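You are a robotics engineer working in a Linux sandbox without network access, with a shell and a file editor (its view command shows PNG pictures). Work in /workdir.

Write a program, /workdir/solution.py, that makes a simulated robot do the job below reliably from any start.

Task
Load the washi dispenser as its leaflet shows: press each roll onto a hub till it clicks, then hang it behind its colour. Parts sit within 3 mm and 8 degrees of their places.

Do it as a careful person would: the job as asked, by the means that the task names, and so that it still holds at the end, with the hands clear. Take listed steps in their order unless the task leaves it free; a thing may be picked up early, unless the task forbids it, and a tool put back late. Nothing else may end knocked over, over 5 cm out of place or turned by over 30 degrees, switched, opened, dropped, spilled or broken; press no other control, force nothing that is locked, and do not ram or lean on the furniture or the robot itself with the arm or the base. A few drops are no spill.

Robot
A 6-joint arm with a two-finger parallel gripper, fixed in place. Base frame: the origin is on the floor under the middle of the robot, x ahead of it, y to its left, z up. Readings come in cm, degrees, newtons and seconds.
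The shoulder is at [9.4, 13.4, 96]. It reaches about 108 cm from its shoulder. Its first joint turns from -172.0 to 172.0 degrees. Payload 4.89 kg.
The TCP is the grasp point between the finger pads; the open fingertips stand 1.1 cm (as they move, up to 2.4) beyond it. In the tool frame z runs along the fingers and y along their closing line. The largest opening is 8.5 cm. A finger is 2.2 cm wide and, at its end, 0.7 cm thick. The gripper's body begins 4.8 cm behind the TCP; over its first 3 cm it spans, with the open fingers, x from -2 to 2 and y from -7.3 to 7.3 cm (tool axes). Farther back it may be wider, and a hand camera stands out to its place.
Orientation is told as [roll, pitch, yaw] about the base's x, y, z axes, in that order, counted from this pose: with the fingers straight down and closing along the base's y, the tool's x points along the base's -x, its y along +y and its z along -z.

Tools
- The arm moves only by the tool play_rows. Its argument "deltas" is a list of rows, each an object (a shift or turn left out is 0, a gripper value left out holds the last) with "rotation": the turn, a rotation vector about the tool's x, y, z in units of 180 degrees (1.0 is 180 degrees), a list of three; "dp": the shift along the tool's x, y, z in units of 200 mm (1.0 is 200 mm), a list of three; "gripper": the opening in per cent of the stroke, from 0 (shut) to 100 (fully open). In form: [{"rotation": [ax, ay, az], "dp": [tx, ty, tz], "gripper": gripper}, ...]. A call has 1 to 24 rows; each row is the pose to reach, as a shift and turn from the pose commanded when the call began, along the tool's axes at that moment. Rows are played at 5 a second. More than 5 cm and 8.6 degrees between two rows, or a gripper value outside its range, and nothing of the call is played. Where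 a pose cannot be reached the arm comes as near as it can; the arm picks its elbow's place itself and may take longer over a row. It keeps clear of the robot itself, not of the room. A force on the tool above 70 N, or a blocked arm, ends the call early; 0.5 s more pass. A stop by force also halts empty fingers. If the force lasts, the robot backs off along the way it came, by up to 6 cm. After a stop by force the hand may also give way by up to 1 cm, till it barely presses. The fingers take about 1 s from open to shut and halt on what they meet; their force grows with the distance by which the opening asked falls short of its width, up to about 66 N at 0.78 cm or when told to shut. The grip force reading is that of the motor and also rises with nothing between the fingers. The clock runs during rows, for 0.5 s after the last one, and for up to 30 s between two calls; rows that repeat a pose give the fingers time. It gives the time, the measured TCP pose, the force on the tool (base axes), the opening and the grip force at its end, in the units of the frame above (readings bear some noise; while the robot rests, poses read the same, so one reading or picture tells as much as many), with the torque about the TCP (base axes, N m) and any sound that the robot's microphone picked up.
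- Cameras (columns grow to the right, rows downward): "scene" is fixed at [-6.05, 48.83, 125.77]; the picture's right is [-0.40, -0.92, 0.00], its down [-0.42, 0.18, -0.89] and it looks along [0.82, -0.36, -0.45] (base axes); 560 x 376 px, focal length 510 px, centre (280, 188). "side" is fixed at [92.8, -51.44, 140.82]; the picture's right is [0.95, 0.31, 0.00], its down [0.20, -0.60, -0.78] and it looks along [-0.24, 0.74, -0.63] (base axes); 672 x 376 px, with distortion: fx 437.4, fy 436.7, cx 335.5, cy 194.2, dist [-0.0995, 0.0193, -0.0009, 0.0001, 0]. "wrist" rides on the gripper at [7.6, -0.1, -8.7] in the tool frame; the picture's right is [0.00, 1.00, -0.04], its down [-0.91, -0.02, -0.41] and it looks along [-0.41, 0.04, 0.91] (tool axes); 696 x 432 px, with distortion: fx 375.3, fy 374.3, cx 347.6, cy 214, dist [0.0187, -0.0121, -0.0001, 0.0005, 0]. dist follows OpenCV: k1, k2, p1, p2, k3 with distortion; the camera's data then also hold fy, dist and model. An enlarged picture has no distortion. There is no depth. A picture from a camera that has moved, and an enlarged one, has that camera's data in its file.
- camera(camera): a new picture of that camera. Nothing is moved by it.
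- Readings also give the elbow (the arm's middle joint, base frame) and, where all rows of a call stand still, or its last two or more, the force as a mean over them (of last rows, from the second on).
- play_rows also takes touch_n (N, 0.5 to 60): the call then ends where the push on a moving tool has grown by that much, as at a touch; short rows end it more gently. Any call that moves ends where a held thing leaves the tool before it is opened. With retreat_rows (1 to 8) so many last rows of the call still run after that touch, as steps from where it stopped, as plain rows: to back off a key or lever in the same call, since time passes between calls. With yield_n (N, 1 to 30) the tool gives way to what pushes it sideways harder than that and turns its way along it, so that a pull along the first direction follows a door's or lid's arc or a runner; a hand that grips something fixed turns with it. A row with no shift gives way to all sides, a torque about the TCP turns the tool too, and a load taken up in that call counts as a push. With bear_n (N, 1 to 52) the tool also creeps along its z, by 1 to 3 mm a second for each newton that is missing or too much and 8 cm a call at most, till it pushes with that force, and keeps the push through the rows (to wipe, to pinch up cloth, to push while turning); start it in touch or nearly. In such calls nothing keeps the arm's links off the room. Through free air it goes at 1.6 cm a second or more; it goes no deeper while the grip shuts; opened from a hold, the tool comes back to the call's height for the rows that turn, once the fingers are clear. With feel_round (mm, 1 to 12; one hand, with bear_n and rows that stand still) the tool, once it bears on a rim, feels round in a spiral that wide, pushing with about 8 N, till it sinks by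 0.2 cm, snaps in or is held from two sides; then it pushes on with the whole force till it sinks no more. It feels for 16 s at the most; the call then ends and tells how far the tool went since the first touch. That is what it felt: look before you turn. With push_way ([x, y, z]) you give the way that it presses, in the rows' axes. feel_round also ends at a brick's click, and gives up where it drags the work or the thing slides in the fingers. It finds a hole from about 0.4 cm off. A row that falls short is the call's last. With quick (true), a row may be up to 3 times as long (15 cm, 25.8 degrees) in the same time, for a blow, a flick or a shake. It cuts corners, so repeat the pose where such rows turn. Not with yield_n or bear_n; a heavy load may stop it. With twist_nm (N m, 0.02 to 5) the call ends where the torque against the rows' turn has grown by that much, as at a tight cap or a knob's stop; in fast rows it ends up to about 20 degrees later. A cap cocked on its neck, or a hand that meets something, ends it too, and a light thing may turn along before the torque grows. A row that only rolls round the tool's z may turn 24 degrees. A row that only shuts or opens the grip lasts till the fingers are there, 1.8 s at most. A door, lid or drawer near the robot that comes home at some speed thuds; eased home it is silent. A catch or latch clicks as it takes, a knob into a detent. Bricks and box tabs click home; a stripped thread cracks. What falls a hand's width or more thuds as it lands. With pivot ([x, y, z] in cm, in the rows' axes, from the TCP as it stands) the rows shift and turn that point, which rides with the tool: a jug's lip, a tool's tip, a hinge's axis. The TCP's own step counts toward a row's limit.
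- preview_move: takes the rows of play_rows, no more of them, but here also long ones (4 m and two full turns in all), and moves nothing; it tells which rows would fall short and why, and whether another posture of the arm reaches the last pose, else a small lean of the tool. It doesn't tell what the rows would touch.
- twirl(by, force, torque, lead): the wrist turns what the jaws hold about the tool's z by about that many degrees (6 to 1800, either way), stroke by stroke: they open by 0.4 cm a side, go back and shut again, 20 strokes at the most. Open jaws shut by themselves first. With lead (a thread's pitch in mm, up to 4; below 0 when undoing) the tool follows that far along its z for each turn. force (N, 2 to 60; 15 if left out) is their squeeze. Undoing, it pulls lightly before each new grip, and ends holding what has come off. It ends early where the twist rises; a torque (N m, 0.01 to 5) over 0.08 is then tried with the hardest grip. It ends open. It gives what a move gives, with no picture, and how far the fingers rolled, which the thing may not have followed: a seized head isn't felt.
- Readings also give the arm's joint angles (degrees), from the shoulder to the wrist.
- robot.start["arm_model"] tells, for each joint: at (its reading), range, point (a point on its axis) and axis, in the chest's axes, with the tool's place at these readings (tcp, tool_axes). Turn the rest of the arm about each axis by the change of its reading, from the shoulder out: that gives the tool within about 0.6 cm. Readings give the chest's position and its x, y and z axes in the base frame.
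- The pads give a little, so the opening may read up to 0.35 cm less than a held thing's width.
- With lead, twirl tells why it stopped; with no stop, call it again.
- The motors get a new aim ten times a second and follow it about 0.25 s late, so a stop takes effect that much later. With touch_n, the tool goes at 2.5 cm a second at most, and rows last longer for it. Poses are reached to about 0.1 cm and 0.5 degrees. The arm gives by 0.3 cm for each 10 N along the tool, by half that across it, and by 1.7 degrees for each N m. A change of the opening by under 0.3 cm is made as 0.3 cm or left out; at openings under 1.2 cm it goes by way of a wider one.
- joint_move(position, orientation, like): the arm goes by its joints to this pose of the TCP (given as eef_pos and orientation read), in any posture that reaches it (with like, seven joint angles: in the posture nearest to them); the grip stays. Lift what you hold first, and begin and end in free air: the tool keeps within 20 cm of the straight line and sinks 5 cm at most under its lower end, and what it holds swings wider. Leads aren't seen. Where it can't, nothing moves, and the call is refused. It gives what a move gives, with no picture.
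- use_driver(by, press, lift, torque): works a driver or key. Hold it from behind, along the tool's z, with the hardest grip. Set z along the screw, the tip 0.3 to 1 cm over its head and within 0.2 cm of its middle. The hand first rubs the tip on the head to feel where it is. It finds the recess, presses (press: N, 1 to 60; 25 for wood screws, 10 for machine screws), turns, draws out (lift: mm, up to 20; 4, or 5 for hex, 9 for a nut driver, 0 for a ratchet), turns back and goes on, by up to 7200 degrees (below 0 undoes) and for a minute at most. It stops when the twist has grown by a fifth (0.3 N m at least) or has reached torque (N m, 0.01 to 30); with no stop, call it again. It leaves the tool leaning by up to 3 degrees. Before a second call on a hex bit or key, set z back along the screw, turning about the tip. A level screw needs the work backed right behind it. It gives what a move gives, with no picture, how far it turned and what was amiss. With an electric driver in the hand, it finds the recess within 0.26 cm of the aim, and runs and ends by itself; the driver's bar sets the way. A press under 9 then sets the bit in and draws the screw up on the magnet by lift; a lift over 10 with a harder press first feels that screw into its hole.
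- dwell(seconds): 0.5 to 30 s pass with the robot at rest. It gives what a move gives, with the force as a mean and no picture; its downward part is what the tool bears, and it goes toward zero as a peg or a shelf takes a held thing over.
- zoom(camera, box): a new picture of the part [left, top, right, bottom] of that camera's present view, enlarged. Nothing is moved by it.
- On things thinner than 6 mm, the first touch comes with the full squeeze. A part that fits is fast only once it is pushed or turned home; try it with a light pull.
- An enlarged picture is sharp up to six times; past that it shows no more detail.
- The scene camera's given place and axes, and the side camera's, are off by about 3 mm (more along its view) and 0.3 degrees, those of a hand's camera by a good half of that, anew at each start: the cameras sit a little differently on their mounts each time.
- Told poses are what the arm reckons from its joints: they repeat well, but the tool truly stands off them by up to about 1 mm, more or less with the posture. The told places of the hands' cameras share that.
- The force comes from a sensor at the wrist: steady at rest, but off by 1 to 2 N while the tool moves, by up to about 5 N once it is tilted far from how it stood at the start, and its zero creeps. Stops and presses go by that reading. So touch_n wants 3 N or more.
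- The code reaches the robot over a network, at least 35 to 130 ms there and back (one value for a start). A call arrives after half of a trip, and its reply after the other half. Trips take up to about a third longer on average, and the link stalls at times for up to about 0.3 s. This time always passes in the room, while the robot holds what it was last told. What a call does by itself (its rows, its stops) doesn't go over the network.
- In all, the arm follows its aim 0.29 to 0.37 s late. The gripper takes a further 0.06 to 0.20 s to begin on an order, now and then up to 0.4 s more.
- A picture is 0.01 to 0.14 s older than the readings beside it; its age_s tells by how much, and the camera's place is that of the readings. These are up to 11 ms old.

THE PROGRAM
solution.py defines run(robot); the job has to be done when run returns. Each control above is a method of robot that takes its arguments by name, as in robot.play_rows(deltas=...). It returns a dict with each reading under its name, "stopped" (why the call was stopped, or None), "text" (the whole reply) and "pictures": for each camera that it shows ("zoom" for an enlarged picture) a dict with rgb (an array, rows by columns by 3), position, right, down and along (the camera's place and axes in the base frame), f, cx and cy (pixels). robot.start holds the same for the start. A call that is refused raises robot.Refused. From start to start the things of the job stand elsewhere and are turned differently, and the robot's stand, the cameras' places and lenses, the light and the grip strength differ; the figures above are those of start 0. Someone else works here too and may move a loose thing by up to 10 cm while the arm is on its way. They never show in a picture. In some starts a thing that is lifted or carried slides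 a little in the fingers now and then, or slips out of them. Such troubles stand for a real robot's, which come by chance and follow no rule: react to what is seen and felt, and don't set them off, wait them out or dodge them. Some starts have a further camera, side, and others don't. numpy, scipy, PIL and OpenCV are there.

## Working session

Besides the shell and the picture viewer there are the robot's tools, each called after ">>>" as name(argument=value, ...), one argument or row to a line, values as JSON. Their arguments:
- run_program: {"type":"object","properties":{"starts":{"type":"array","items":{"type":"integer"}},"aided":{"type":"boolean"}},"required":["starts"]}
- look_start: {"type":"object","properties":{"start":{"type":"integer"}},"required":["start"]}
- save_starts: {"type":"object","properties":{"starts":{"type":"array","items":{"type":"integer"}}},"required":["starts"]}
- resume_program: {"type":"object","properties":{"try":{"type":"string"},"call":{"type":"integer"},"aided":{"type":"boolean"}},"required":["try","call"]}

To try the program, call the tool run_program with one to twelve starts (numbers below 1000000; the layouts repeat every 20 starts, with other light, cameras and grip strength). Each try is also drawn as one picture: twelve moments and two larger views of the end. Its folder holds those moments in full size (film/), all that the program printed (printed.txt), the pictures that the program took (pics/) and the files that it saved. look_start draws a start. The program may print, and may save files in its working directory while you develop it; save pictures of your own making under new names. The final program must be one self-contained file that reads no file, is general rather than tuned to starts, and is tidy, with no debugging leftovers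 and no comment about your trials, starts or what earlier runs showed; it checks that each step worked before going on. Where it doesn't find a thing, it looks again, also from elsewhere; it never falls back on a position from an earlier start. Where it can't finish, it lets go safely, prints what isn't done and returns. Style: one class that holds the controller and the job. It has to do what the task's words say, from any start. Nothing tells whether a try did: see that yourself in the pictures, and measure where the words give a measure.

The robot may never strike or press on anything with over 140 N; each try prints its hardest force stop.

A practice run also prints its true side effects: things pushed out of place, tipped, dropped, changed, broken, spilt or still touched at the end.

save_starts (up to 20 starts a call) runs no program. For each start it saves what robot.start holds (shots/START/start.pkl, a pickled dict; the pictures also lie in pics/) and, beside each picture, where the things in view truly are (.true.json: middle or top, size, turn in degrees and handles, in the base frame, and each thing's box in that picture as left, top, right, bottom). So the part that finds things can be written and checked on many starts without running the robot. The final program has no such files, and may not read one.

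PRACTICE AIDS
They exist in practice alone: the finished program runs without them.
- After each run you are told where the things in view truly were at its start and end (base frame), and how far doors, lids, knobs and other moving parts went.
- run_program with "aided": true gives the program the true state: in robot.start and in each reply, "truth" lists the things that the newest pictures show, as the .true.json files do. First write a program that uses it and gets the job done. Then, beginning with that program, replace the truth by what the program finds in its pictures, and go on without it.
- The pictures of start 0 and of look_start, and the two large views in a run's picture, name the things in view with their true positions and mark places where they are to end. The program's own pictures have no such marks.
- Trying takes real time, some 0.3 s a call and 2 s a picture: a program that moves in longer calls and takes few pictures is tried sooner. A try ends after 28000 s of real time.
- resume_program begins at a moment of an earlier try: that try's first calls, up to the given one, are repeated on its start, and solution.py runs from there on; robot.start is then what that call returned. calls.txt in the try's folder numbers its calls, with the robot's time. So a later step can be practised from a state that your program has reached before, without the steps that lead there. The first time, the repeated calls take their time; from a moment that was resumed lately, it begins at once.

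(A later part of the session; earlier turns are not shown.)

View /workdir/dev/m_scene0.png

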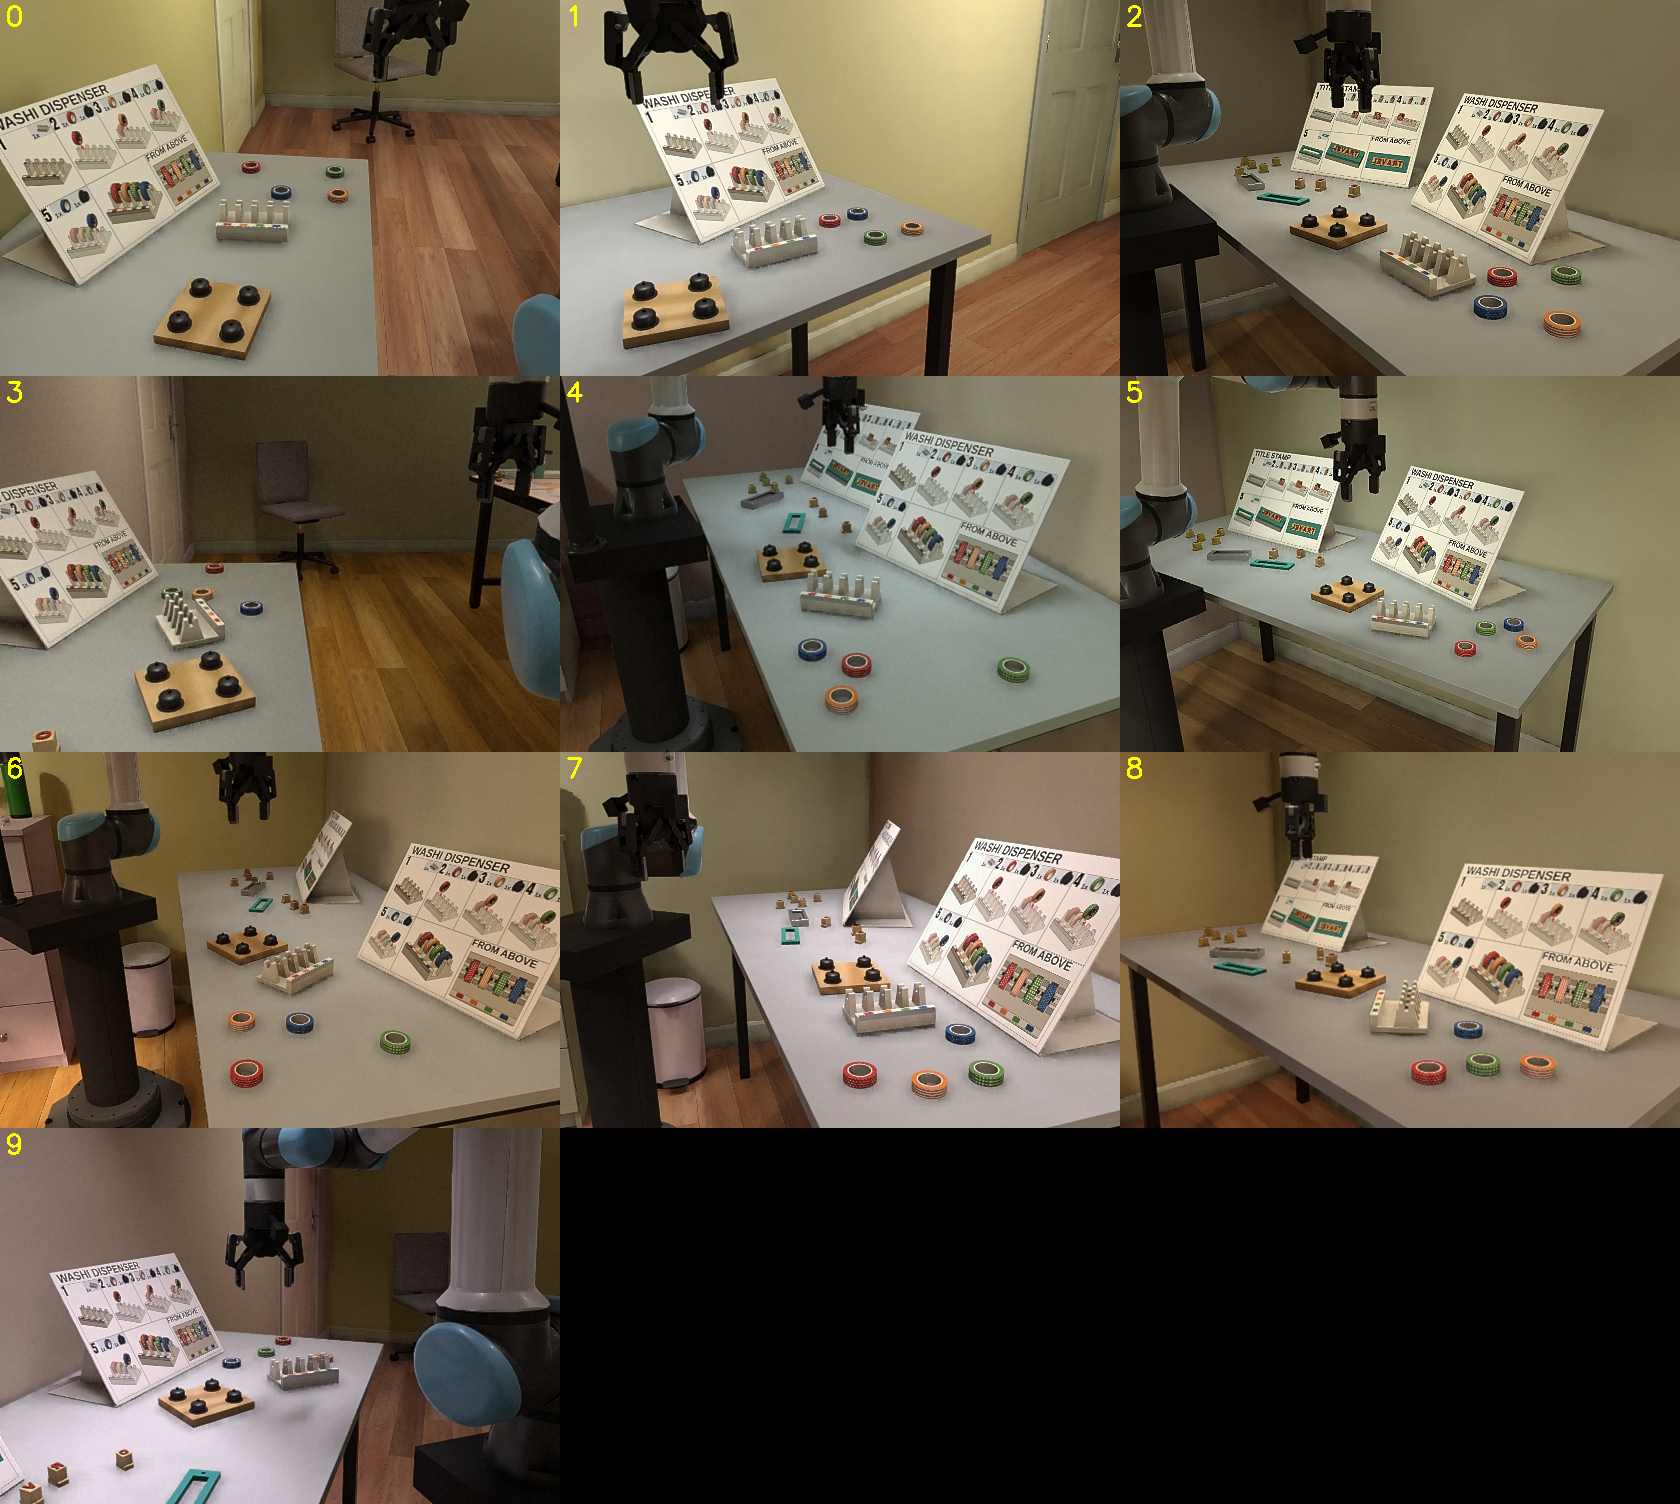

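View /workdir/dev/m_wrist0.png

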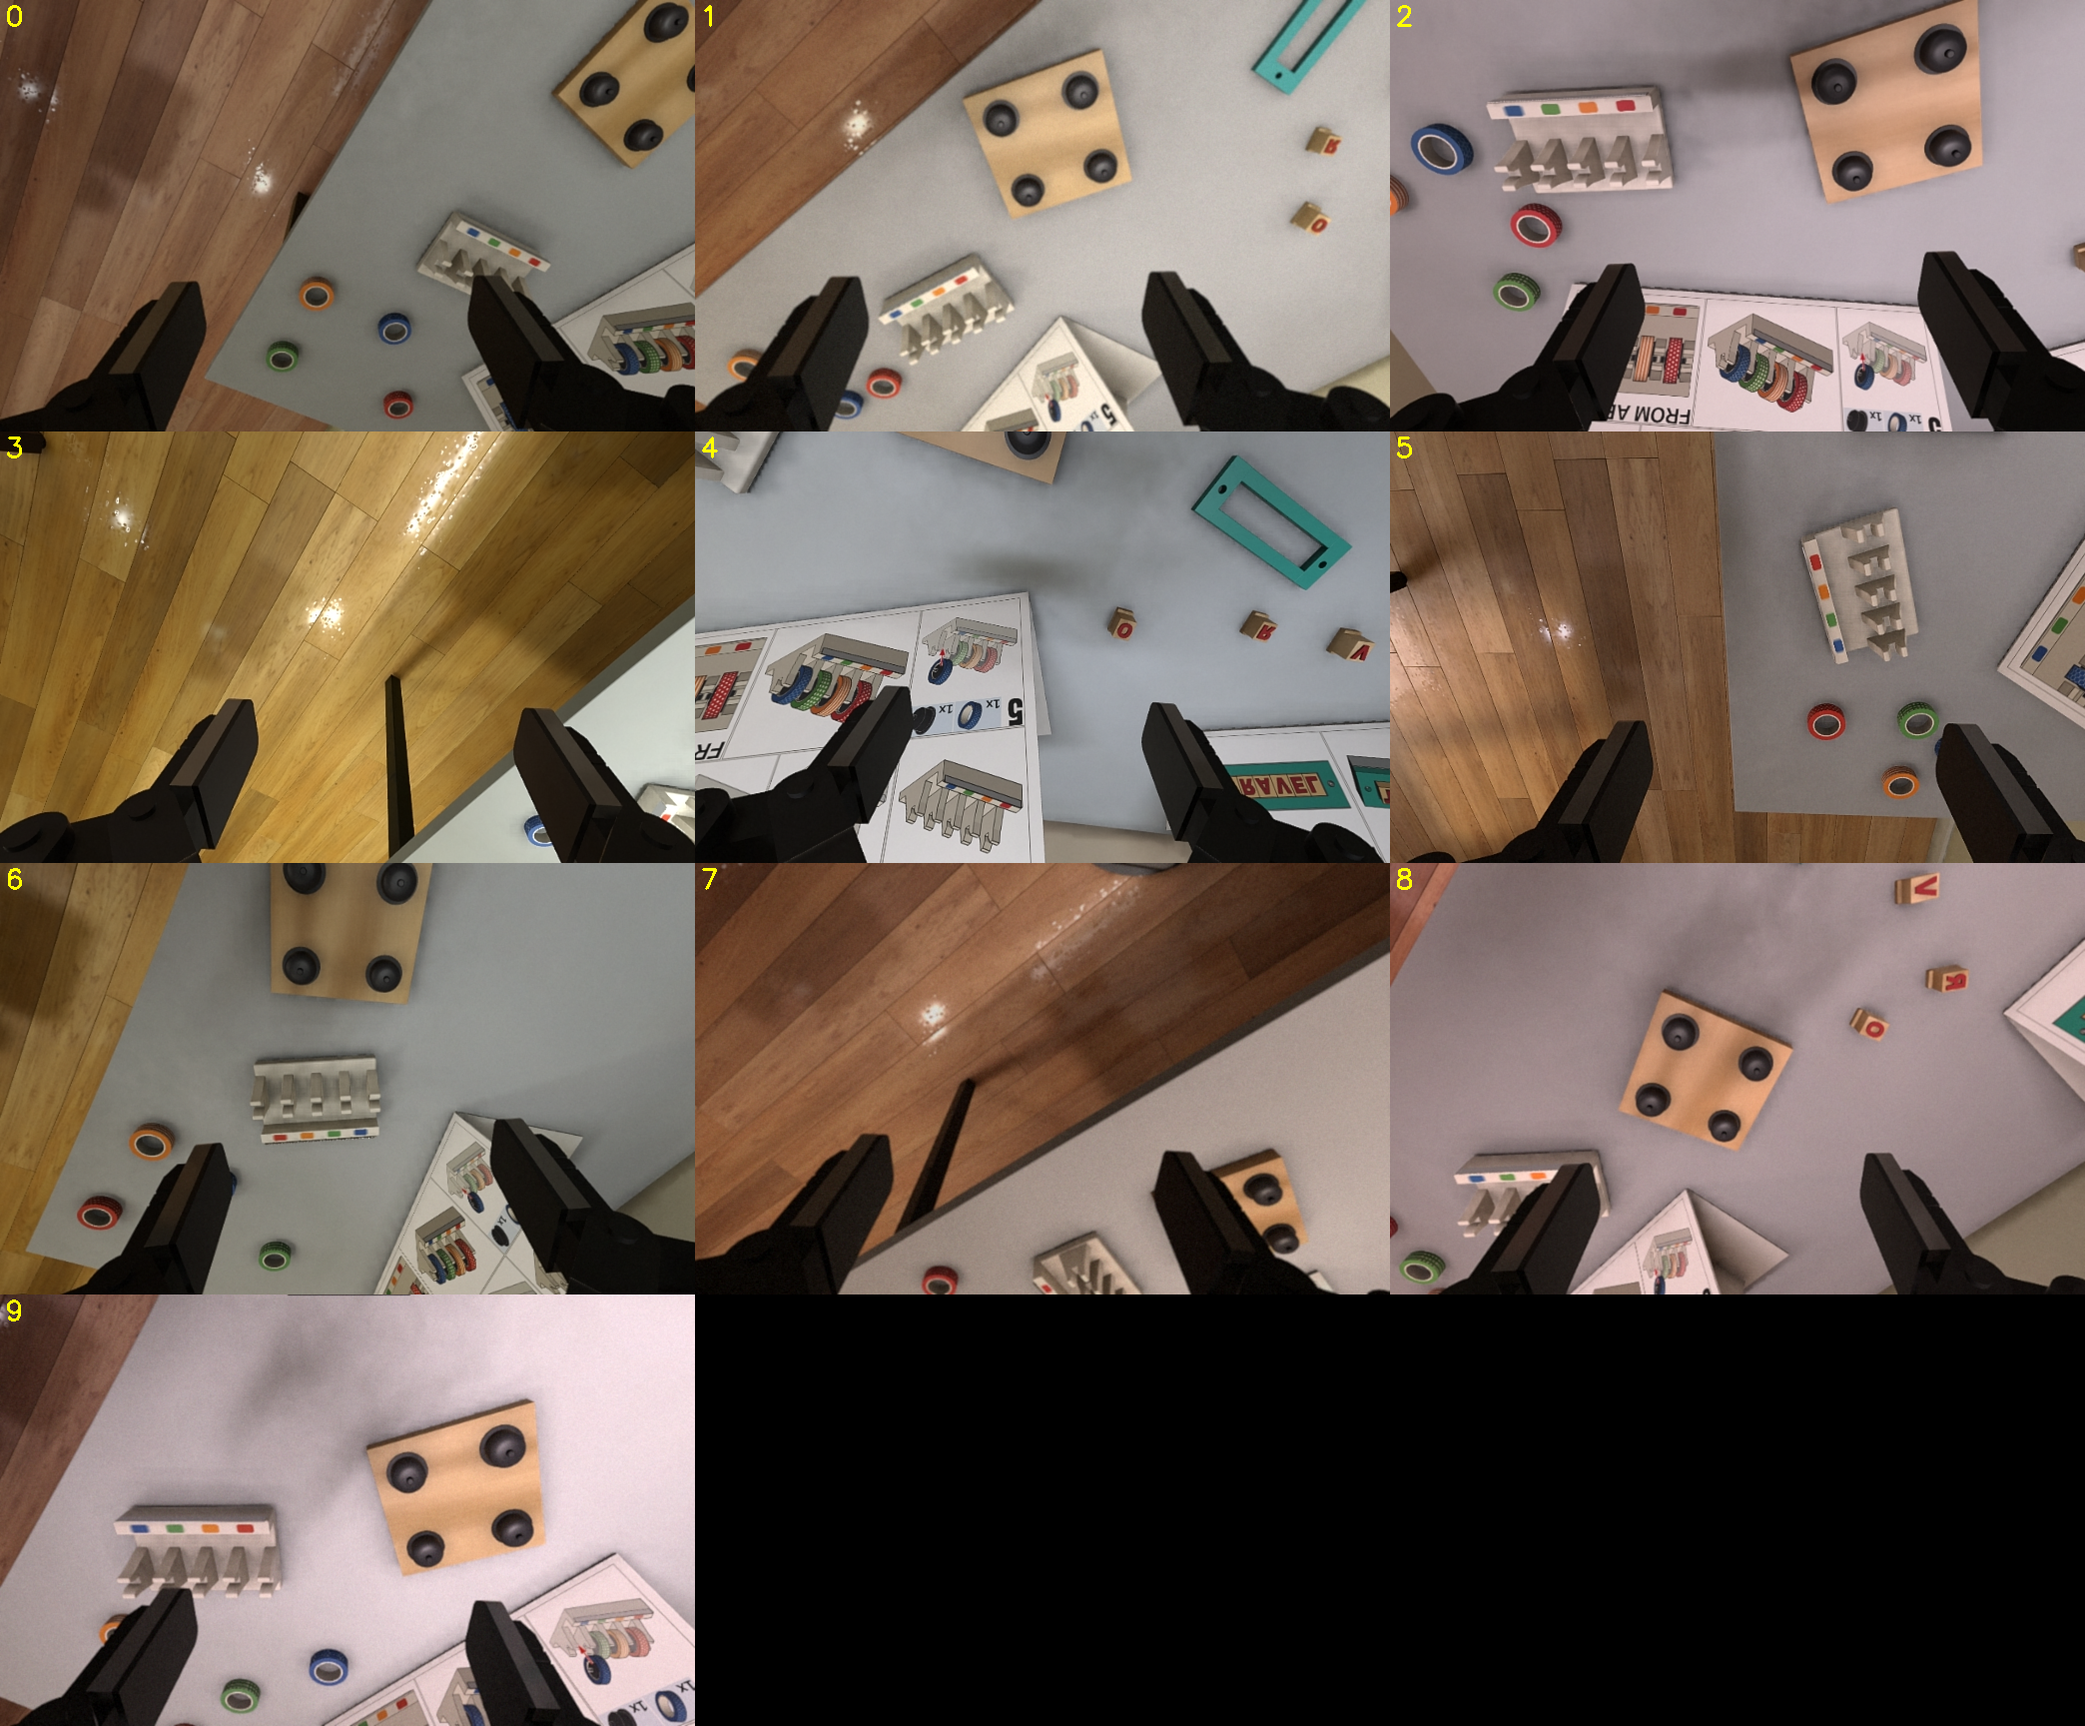

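```bash
cd /workdir && cat > dev/base.py <<'E'
import numpy as np, cv2, pickle, time
from scipy.spatial.transform import Rotation as Rot
DOWN = np.diag([-1.0, 1.0, -1.0])
def Rz(a): return Rot.from_euler('z', a, degrees=True).as_matrix()
def Ry(a): return Rot.from_euler('y', a, degrees=True).as_matrix()
def Rx(a): return Rot.from_euler('x', a, degrees=True).as_matrix()
def pose(r): return np.array(r['eef_pos'], float), Rot.from_euler('xyz', r['orientation'], degrees=True).as_matrix() @ DOWN
def rpy(R): return Rot.from_matrix(R @ DOWN).as_euler('xyz', degrees=True).tolist()
def proj(pic, P):
    d = np.atleast_2d(P) - pic['position']
    x = d @ pic['right'] / (d @ pic['along']); y = d @ pic['down'] / (d @ pic['along'])
    if 'dist' in pic and pic['dist'] is not None:
        k1,k2,p1,p2,k3 = pic['dist']; r2 = x*x+y*y; g = 1+k1*r2+k2*r2**2+k3*r2**3
        x, y = x*g+2*p1*x*y+p2*(r2+2*x*x), y*g+p1*(r2+2*y*y)+2*p2*x*y
    return np.c_[pic['cx']+pic['f']*x, pic['cy']+pic.get('fy',pic['f'])*y]
class B:
    def __init__(s, robot):
        s.r = robot; s.last = robot.start; s.p, s.R = pose(s.last); s.n=0
    def go(s, p, R=None, g=None, step=4.5, rstep=8, **kw):
        p = np.array(p, float); R = s.R if R is None else R
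        while True:
            dp = s.R.T @ (p - s.p); rv = Rot.from_matrix(s.R.T @ R).as_rotvec(degrees=True)
            n = max(1, int(np.ceil(max(np.linalg.norm(dp)/step, np.linalg.norm(rv)/rstep))))
            m = min(n, 24)
            rows = [dict(dp=(dp*(i/n)/20).tolist(), rotation=(rv*(i/n)/180).tolist()) for i in range(1, m+1)]
            if g is not None:
                for r in rows: r['gripper'] = g/8.5*100
            s.last = s.r.play_rows(deltas=rows, **kw)
            if s.last['stopped'] or kw:
                s.p, s.R = pose(s.last); return s.last
            s.p = s.p + s.R @ dp*(m/n); s.R = s.R @ Rot.from_rotvec(rv*m/n, degrees=True).as_matrix()
            if m == n: return s.last
    def jm(s, p, R, like=None):
        kw = {} if like is None else dict(like=list(like))
        s.last = s.r.joint_move(position=list(map(float,p)), orientation=rpy(R), **kw); s.p, s.R = np.array(p,float), R
        return s.last
    def save(s, pic, name):
        pickle.dump(pic, open(name+'.pkl','wb')); cv2.imwrite(name+'.png', pic['rgb'][:,:,::-1])
    def cam(s, c, name=None):
        pic = s.r.camera(camera=c)['pictures'][c]
        if name: s.save(pic, name)
        return pic
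    def zoom(s, c, P, rad, name, pic=None):
        pic = pic or s.cam(c)
        u, v = proj(pic, P)[0]; d = (np.array(P)-pic['position']) @ pic['along']; h = pic['f']*rad/d
        H, W = pic['rgb'].shape[:2]; w = h*W/H
        box = [int(max(0,u-w)), int(max(0,v-h)), int(min(W,u+w)), int(min(H,v+h))]
        r = s.r.zoom(camera=c, box=box)
        z = r['pictures']['zoom']; s.save(z, name); return z
def things(r, name):
    return [t for t in r['truth'] if name in t['name']]
E
cat > dev/e1.py <<'E'
def run(robot):
    b = B(robot)
    print(robot.start['truth'])
    b.zoom('scene', [70.1,-39.5,86.9], 16, 'leaf')
    r = b.go([41,-51.5,105])
    print(r.keys(), r['text'], list(r['pictures']))
    D = np.array([41.0,-51.5,76.4])
    def look(T, dist, yaw, tilt):
        R = Rz(yaw) @ Ry(tilt) @ DOWN
        al = R @ np.array([-0.41,0.0,0.91])
        c = T - al*dist
        b.go(c - R @ np.array([7.6,0,-8.7]), R)
        print(b.last['text'])
    look(D, 24, 0, 24); pic=b.cam('wrist','d_top'); b.zoom('wrist', D, 6, 'dz_top',pic)
    look(D, 24, 0, -20); pic=b.cam('wrist','d_front'); b.zoom('wrist', D, 6, 'dz_front',pic)
    look(D, 24, 90, -25); pic=b.cam('wrist','d_side'); z=b.zoom('wrist', D, 6, 'dz_side',pic)
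    print({k:v for k,v in z.items() if k!='rgb'}, z['rgb'].shape)
    look(D, 24, 45, -10); pic=b.cam('wrist','d_obl'); b.zoom('wrist', D, 6, 'dz_obl',pic)
    Q = np.array([40.8,-66.3,74.5])
    look(Q, 22, 0, 0); pic=b.cam('wrist','r_top'); b.zoom('wrist', Q, 3, 'rz',pic)
    b.go([41,-51.5,95], DOWN)
    H = np.array([34.8,-21.4,76.4])
    look(H, 22, 0, 24); pic=b.cam('wrist','h_top'); b.zoom('wrist', H, 2.5, 'hz_top',pic)
    look(H, 22, 0, -35); pic=b.cam('wrist','h_side'); b.zoom('wrist', H, 2.5, 'hz_side',pic)
    b.go([41,-30,100], DOWN)
    b.zoom('scene', [36.7,-29.5,76.4], 4, 'hz_scene')
E
cat dev/base.py dev/e1.py > solution.py
```

```text
(no output)
```

>>> run_program(
  starts=[2],
  aided=true,
)

```text
start 2: the program ran to its end; ended at 21 s after 28 calls; force stops 0; side effects: none; picture: runs/002_start2/film.png
truly, at the start (base frame, cm): washi dispenser middle [41.0, -51.5, 76.4], turned -91.0 degrees; tape hub middle [34.8, -21.4, 76.4], turned -144.0 degrees; tape hub middle [42.8, -19.5, 76.4], turned 85.0 degrees; tape hub middle [36.7, -29.5, 76.4], turned 99.0 degrees; tape hub middle [44.7, -27.6, 76.4], turned 137.0 degrees; red washi roll middle [49.7, -60.2, 74.5], turned 115.0 degrees; orange washi roll middle [45.1, -75.3, 74.5], turned 63.0 degrees; green washi roll middle [58.7, -65.8, 74.5], turned 66.0 degrees; blue washi roll middle [40.8, -66.3, 74.5], turned 152.0 degrees; hub block middle [39.7, -24.5, 74.6], turned -77.0 degrees; dispenser leaflet middle [70.1, -39.5, 86.9], turned -97.0 degrees
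truly, at the end (base frame, cm): washi dispenser middle [41.0, -51.5, 76.4], turned -91.0 degrees; tape hub middle [34.8, -21.4, 76.4], turned -144.0 degrees; tape hub middle [42.8, -19.5, 76.4], turned 85.0 degrees; tape hub middle [36.7, -29.5, 76.4], turned 99.0 degrees; tape hub middle [44.7, -27.6, 76.4], turned 137.0 degrees; red washi roll middle [49.7, -60.2, 74.5], turned 115.0 degrees; orange washi roll middle [45.1, -75.3, 74.5], turned 63.0 degrees; green washi roll middle [58.7, -65.8, 74.5], turned 66.0 degrees; blue washi roll middle [40.8, -66.3, 74.5], turned 152.0 degrees; hub block middle [39.7, -24.5, 74.6], turned -77.0 degrees; dispenser leaflet middle [70.1, -39.5, 86.9], turned -97.0 degrees; letter o block middle [56.6, -2.8, 75.2], turned -69.0 degrees; locking collar middle [40.1, 4.3, 74.2], turned -61.0 degrees; letter r block middle [52.4, 7.6, 75.3], turned -63.0 degrees
 [-0.0, 0.01, 96.01]
chest axes: [[1.0, -0.0001, 0.0], [0.0001, 1.0, 0.0], [0.0, 0.0, 1.0]]
t: 8.4
eef_pos: [41.0, -59.07, 87.37]
orientation: [0.2, -25.1, 90.0]
wrist_force: [2.0, 0.5, 0.5]
torque: [-0.09, 0.25, 0.12]
width: 8.51
grasp_force: 0.2
joint angles: [-73.1, 45.4, 0.0, 63.2, 84.4, 83.1, -164.6]
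elbow: [15.5, -28.69, 125.9]
joints allow a turn about the tool's z of: [340.0, -10.0]
chest position: [0.01, 0.01, 96.01]
chest axes: [[1.0, 0.0, 0.0], [0.0, 1.0, 0.0], [0.0, 0.0, 1.0]]
{'position': array([ 40.94, -69.87,  91.73]), 'right': array([-0.9967,  0.0804,  0.0018]), 'down': array([0.0482, 0.58  , 0.8132]), 'along': array([ 0.0643,  0.8106, -0.582 ]), 'f': 857.5, 'cx': 300.0, 'cy': 282.6, 'age_s': 0.05} (434, 696, 3)
t: 10.4
eef_pos: [37.82, -54.63, 89.0]
orientation: [0.1, -10.2, 44.9]
wrist_force: [1.0, -0.2, -0.2]
torque: [0.04, 0.13, 0.01]
width: 8.51
grasp_force: 0.1
joint angles: [-75.4, 27.2, 0.0, 93.5, 115.5, 81.3, -120.7]
elbow: [11.59, -18.61, 133.79]
joints allow a turn about the tool's z of: [290.0, -50.0]
chest position: [0.01, 0.02, 96.01]
chest axes: [[1.0, 0.0, 0.0], [0.0, 1.0, 0.0], [0.0, 0.0, 1.0]]
t: 12.4
eef_pos: [39.43, -66.29, 85.81]
orientation: [0.0, 0.1, -0.1]
wrist_force: [-0.2, 0.9, -0.1]
torque: [-0.12, -0.01, 0.0]
width: 8.51
grasp_force: 0.1
joint angles: [-73.6, 41.4, 0.0, 75.6, 117.0, 90.1, -73.5]
elbow: [14.6, -26.8, 127.91]
joints allow a turn about the tool's z of: [240.0, -100.0]
chest position: [0.01, 0.01, 96.01]
chest axes: [[1.0, 0.0, 0.0], [0.0, 1.0, 0.0], [0.0, 0.0, 1.0]]
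t: 16.2
eef_pos: [38.1, -21.3, 87.39]
orientation: [-0.4, 24.1, 0.0]
wrist_force: [-0.4, 1.0, 2.1]
torque: [-0.08, -0.15, 0.03]
width: 8.51
grasp_force: 0.1
joint angles: [-43.3, 7.9, 0.0, 122.8, 113.0, 106.6, -40.8]
elbow: [10.7, -3.51, 138.1]
joints allow a turn about the tool's z of: [210.0, -130.0]
chest position: [0.01, 0.01, 96.01]
chest axes: [[1.0, 0.0001, 0.0], [-0.0001, 1.0, 0.0], [0.0, 0.0, 1.0]]
t: 18.6
eef_pos: [28.69, -21.37, 85.23]
orientation: [-0.1, -26.6, -0.2]
wrist_force: [1.3, -0.8, -1.1]
torque: [0.09, 0.08, 0.03]
width: 8.51
grasp_force: 0.1
joint angles: [-94.3, -24.5, 0.0, 159.0, 132.6, 63.4, -94.6]
elbow: [7.97, 17.5, 134.71]
out of reach, approached as far as the arm can: row 8 (row 8: the arm would meet the robot's body; short by 1.6 cm and 8.0 degrees)
joints allow a turn about the tool's z of: [270.0, -80.0]
chest position: [0.01, 0.01, 96.01]
chest axes: [[1.0, 0.0, 0.0], [0.0, 1.0, 0.0], [0.0, 0.0, 1.0]]
```

```bash
cd /workdir && ls runs/002_start2 runs/002_start2/*/ ; head -c 3500 runs/002_start2/printed.txt | tail -c 1500; cat runs/002_start2/calls.txt | cut -c1-150 | head
```

```text
runs/002_start2:
calls.txt
d_front.pkl
d_front.png
d_obl.pkl
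d_obl.png
d_side.pkl
d_side.png
d_top.pkl
d_top.png
dz_front.pkl
dz_front.png
dz_obl.pkl
dz_obl.png
dz_side.pkl
dz_side.png
dz_top.pkl
dz_top.png
film
film.png
h_side.pkl
h_side.png
h_top.pkl
h_top.png
hz_scene.pkl
hz_scene.png
hz_side.pkl
hz_side.png
hz_top.pkl
hz_top.png
leaf.pkl
leaf.png
pics
printed.txt
r_top.pkl
r_top.png
rz.pkl
rz.png
solution.py

runs/002_start2/film/:
00_0s.png
01_0s.png
02_0s.png
03_5s.png
04_5s.png
05_10s.png
06_10s.png
07_16s.png
08_16s.png
09_21s.png
10_21s.png
11_21s.png

runs/002_start2/pics/:
000_scene.json
000_scene.png
000_side.json
000_side.png
000_wrist.json
000_wrist.png
001_scene.json
001_scene.png
002_zoom.json
002_zoom.png
005_wrist.json
005_wrist.png
006_zoom.json
006_zoom.png
009_wrist.json
009_wrist.png
010_zoom.json
010_zoom.png
012_wrist.json
012_wrist.png
013_zoom.json
013_zoom.png
016_wrist.json
016_wrist.png
017_zoom.json
017_zoom.png
019_wrist.json
019_wrist.png
020_zoom.json
020_zoom.png
024_wrist.json
024_wrist.png
025_zoom.json
025_zoom.png
027_wrist.json
027_wrist.png
028_zoom.json
028_zoom.png
030_scene.json
030_scene.png
031_zoom.json
031_zoom.png
the tool's z of: [240.0, -100.0]
chest position: [0.01, 0.01, 96.01]
chest axes: [[1.0, -0.0001, 0.0], [0.0001, 1.0, -0.0001], [0.0, 0.0001, 1.0]] []
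t: 3.2
eef_pos: [44.27, -51.53, 89.32]
orientation: [-0.1, 23.9, -0.3]
wrist_force: [-0.6, 0.7, 1.7]
torque: [-0.06, -0.14, 0.02]
width: 8.51
grasp_force: 0.0
joint angles: [-57.9, 34.8, 0.0, 81.2, 102.7, 110.1, -55.3]
elbow: [19.49, -20.19, 130.91]
joints allow a turn about the tool's z of: [230.0, -120.0]
chest position: [0.02, 0.01, 96.01]
chest axes: [[1.0, 0.0001, 0.0], [-0.0001, 1.0, 0.0], [0.0, 0.0, 1.0]]
t: 5.2
eef_pos: [34.46, -51.51, 88.02]
orientation: [-0.1, -19.9, 0.2]
wrist_force: [0.6, -0.3, -1.0]
torque: [0.03, 0.04, 0.01]
width: 8.51
grasp_force: 0.0
joint angles: [-82.6, 19.4, 0.0, 111.7, 133.9, 70.3, -82.2]
elbow: [8.49, -13.92, 136.12]
joints allow a turn about the tool's z of: [250.0, -90.0]
chest position: [-0.0, 0.01, 96.01]
chest axes: [[1.0, -0.0001, 0.0], [0.0001, 1.0, 0.0], [0.0, 0.0, 1.0]]
t: 8.4
eef_pos: [41.0, -59.07, 87.37]
orientation: [0.2, -25.1, 90.0]
wrist_force: [2.0, 0.5, 0.5]
torque: [-0.09, 0.25, 0.12]
width: 8.51
grasp_force: 0.2
joint angles: [-73.1, 45.4, 0.0, 63.2, 84.4, 83.1, -164.6]
elbow: [15.5, -28.69, 125.9]
joints allow a turn about the tool's z of: [340.0, -10.0]
chest position: [0.01, 0.01, 96.01]
chest axes: [[1.0, 0.0, 0.0], [0.0, 1.0, 0.0], [0.0, 0.0, 1.0]]
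{'position': array([ 40.94, -69.87,  91.73]), 'right': array([-0.9967,  0.0804,  0.0018]), 'down': array([0.0482, 0.58 1 0.1 s camera
2 0.1 s zoom
3 1.7 s play_rows
4 3.2 s play_rows
5 3.2 s camera
6 3.3 s zoom
7 5.2 s play_rows
8 5.3 s camera
9 5.3 s zoom
10 8.4 s play_rows
```

```bash
cd /workdir && cat > dev/mont.py <<'E'
import sys,cv2,numpy as np,os
out,nc=sys.argv[1],int(sys.argv[2])
ims=[]
for f in sys.argv[3:]:
    im=cv2.imread(f); c=np.zeros((440,700,3),np.uint8)
    s=min(1,440/im.shape[0],700/im.shape[1])
    if s<1: im=cv2.resize(im,None,fx=s,fy=s,interpolation=cv2.INTER_AREA)
    c[:im.shape[0],:im.shape[1]]=im[:440,:700]
    cv2.putText(c,os.path.basename(f)[:-4],(5,20),0,0.6,(0,255,255),2); ims.append(c)
while len(ims)%nc: ims.append(ims[0]*0)
M=np.vstack([np.hstack(ims[i:i+nc]) for i in range(0,len(ims),nc)])
sc=float(os.environ.get('SC',1))
if sc!=1: M=cv2.resize(M,None,fx=sc,fy=sc,interpolation=cv2.INTER_AREA)
cv2.imwrite(out,M)
E
cd runs/002_start2; python3 ../../dev/mont.py ../../dev/a.png 2 dz_top.png dz_front.png dz_side.png dz_obl.png;  python3 ../../dev/mont.py ../../dev/b.png 2 leaf.png rz.png hz_top.png hz_side.png hz_scene.png r_top.png
```

```text
(no output)
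```

View /workdir/dev/a.png

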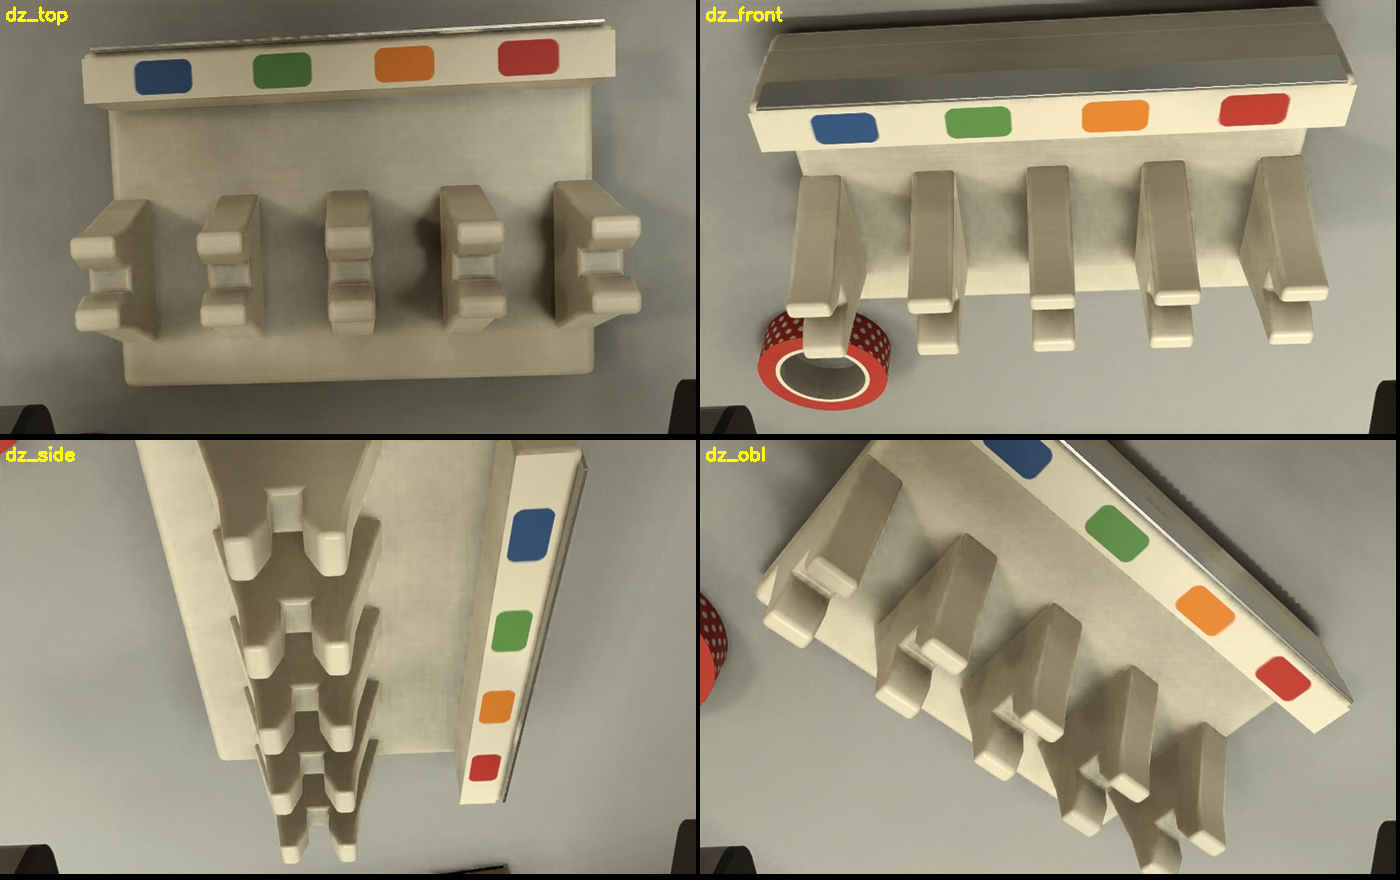

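View /workdir/dev/b.png

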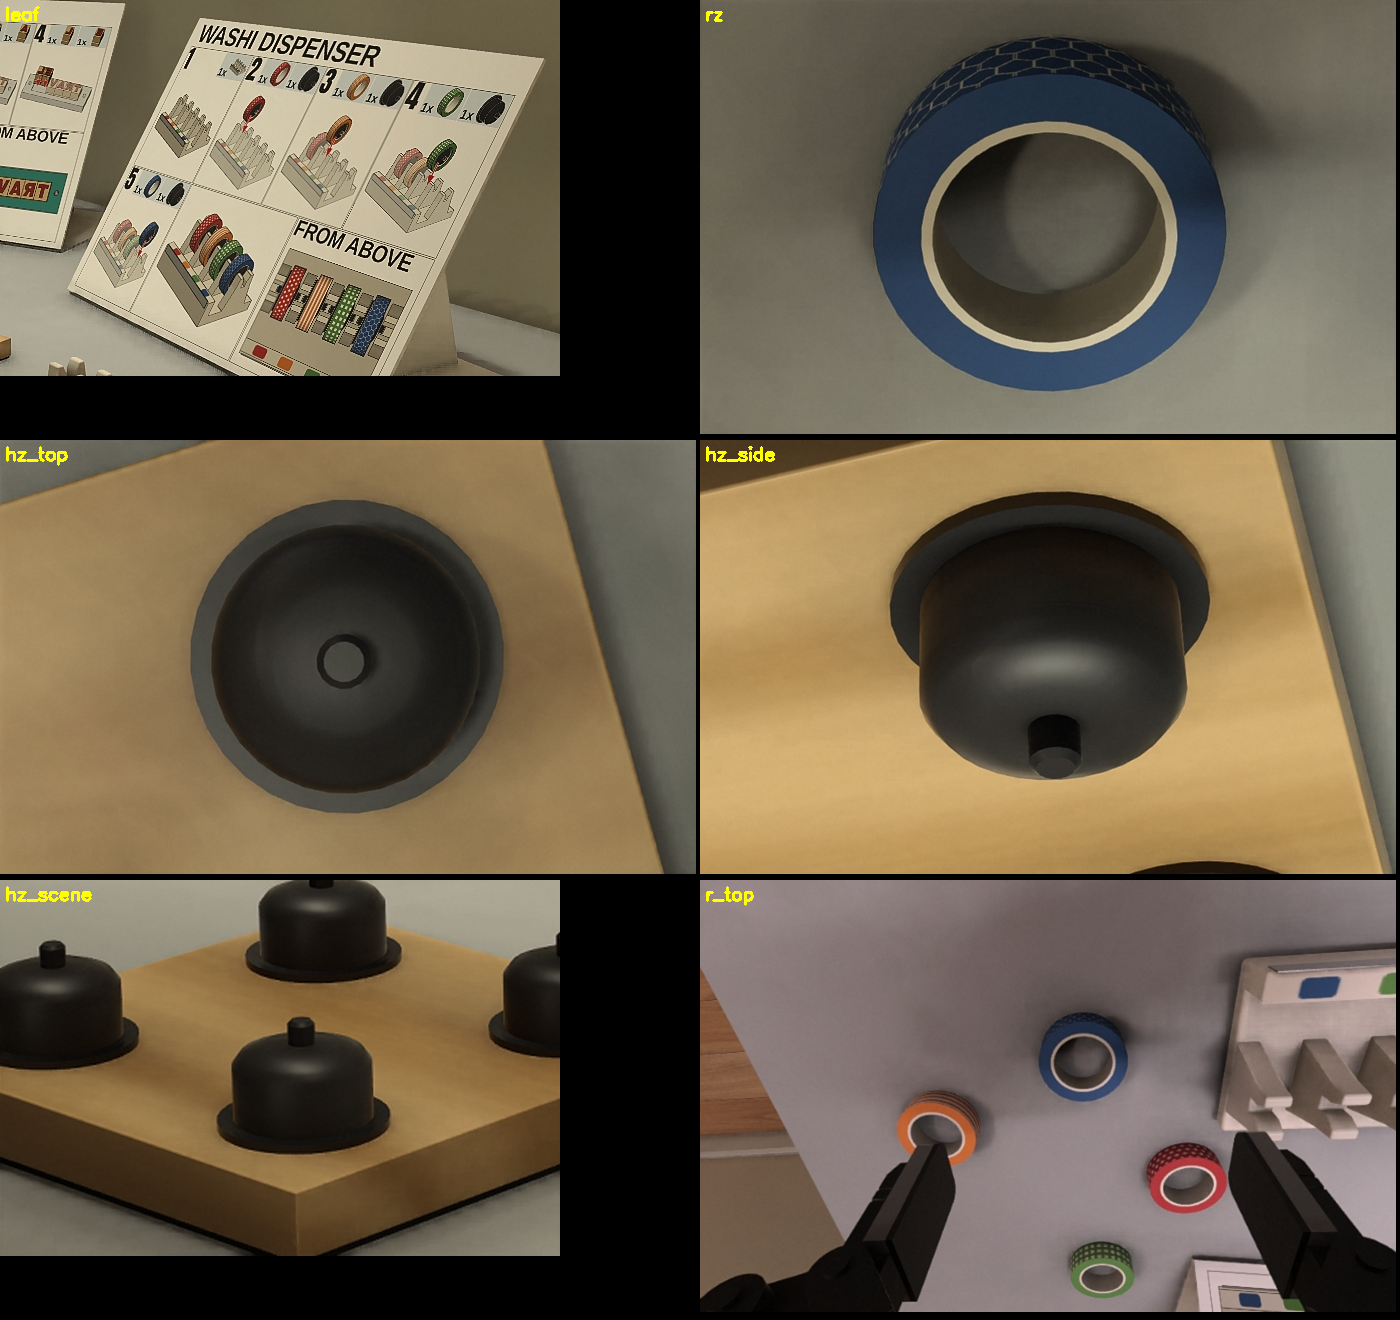

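View /workdir/runs/002_start2/film.png

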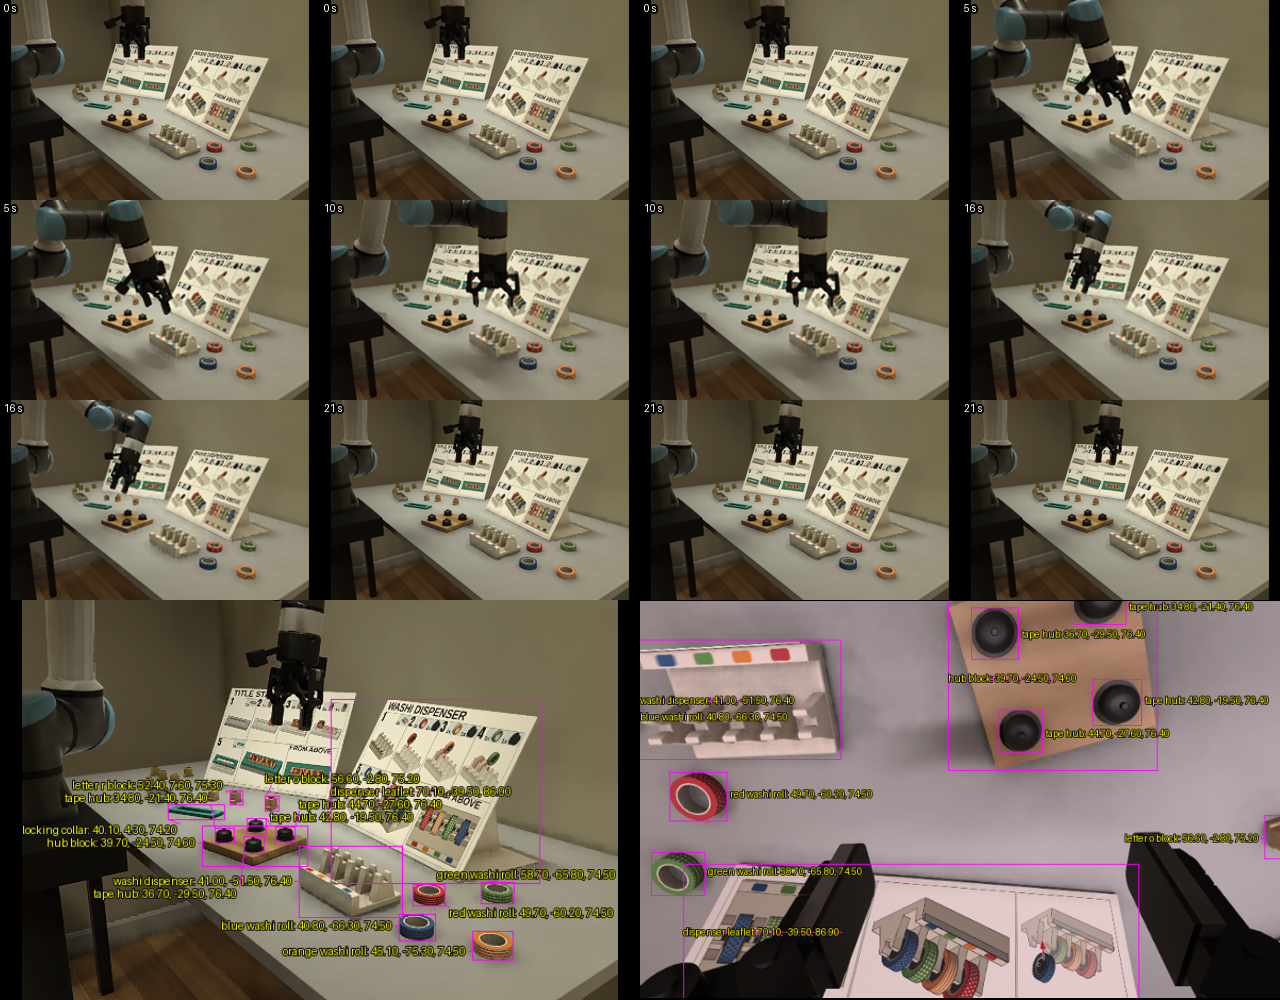

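```bash
cd /workdir && cat > dev/e2.py <<'E'
def run(robot):
    b = B(robot)
    b.go([41,-45,105])
    def look(T, dist, yaw, tilt):
        R = Rz(yaw) @ Ry(tilt) @ DOWN
        al = R @ np.array([-0.41,0.0,0.91])
        c = T - al*dist
        b.go(c - R @ np.array([7.6,0,-8.7]), R)
    L = np.array([62,-51,79.5])
    look(L, 30, -7, -25); pic=b.cam('wrist','l0'); b.zoom('wrist', L, 5, 'l1',pic)
    b.zoom('wrist', [64,-37,80], 5, 'l2',pic)
    L = np.array([69,-41,91])
    look(L, 32, -7, -30); pic=b.cam('wrist','l3'); b.zoom('wrist', L, 7, 'l4',pic)
    # hand shape
    P=np.array([41,-60,90.])
    for c in ['scene']:
        d=P-robot.start['pictures'][c]['position']; az=np.degrees(np.arctan2(d[1],d[0]))
        b.go(P, Rz(az-90)@DOWN); pic=b.cam(c); z=b.zoom(c, P+[0,0,9], 13, 'g_side',pic); print(b.last['eef_pos'],b.last['orientation'])
        b.zoom(c, P+[0,0,1], 4, 'g_side_tip',pic)
        b.go(P, g=4.6);  b.zoom(c, P+[0,0,1], 4, 'g_side_tip46',pic); print(b.last['eef_pos'],b.last['orientation'],b.last['width'])
        b.go(P, Rz(az)@DOWN); z=b.zoom(c, P+[0,0,9], 13, 'g_front',pic); print(b.last['eef_pos'],b.last['orientation'])
        b.zoom(c, P+[0,0,1], 4, 'g_front_tip46',pic)
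        b.cam('wrist','w46')
        b.cam('side','side_arm'); print(b.last['joint angles'])
    D = np.array([41.0,-51.5,76.4])
    b.zoom('scene', D, 6, 'd_scene'); b.zoom('side', D, 6, 'd_sidecam')
E
cat dev/base.py dev/e2.py > solution.py
```

```text
(no output)
```

>>> run_program(
  starts=[2],
  aided=true,
)

```text
start 2: the program ran to its end; ended at 12 s after 23 calls; force stops 0; side effects: none; picture: runs/003_start2/film.png
truly, at the start (base frame, cm): washi dispenser middle [41.0, -51.5, 76.4], turned -91.0 degrees; tape hub middle [34.8, -21.4, 76.4], turned -144.0 degrees; tape hub middle [42.8, -19.5, 76.4], turned 85.0 degrees; tape hub middle [36.7, -29.5, 76.4], turned 99.0 degrees; tape hub middle [44.7, -27.6, 76.4], turned 137.0 degrees; red washi roll middle [49.7, -60.2, 74.5], turned 115.0 degrees; orange washi roll middle [45.1, -75.3, 74.5], turned 63.0 degrees; green washi roll middle [58.7, -65.8, 74.5], turned 66.0 degrees; blue washi roll middle [40.8, -66.3, 74.5], turned 152.0 degrees; hub block middle [39.7, -24.5, 74.6], turned -77.0 degrees; dispenser leaflet middle [70.1, -39.5, 86.9], turned -97.0 degrees
truly, at the end (base frame, cm): washi dispenser middle [41.0, -51.5, 76.4], turned -91.0 degrees; tape hub middle [34.8, -21.4, 76.4], turned -144.0 degrees; tape hub middle [42.8, -19.5, 76.4], turned 85.0 degrees; tape hub middle [36.7, -29.5, 76.4], turned 99.0 degrees; tape hub middle [44.7, -27.6, 76.4], turned 137.0 degrees; red washi roll middle [49.7, -60.2, 74.5], turned 115.0 degrees; orange washi roll middle [45.1, -75.3, 74.5], turned 63.0 degrees; green washi roll middle [58.7, -65.8, 74.5], turned 66.0 degrees; blue washi roll middle [40.8, -66.3, 74.5], turned 152.0 degrees; dispenser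 leaflet middle [70.1, -39.5, 86.9], turned -97.0 degrees; hub block middle [39.7, -24.5, 74.6], turned -77.0 degrees
[40.93, -60.0, 90.01] [0.1, 0.0, -43.3]
[40.95, -59.98, 90.01] [0.1, 0.0, -43.3] 4.64
[40.98, -59.96, 90.02] [0.2, -0.1, 46.7]
[-70.9, 32.9, 0.0, 83.5, 116.2, 90.0, -117.6]
```

```bash
cd /workdir; cd $(ls -d runs/* | tail -1); pwd; python3 -c "
import cv2
for n in 'l0 l1 l2 l4'.split(): cv2.imwrite('/workdir/dev/'+n+'r.png',cv2.imread(n+'.png')[::-1,::-1])
"; python3 ../../dev/mont.py ../../dev/a.png 2 ../../dev/l?r.png;  python3 ../../dev/mont.py ../../dev/b.png 3 g_side.png g_side_tip.png g_side_tip46.png g_front.png g_front_tip46.png side_arm.png d_scene.png d_sidecam.png w46.png
```

```text
/workdir/runs/003_start2
```

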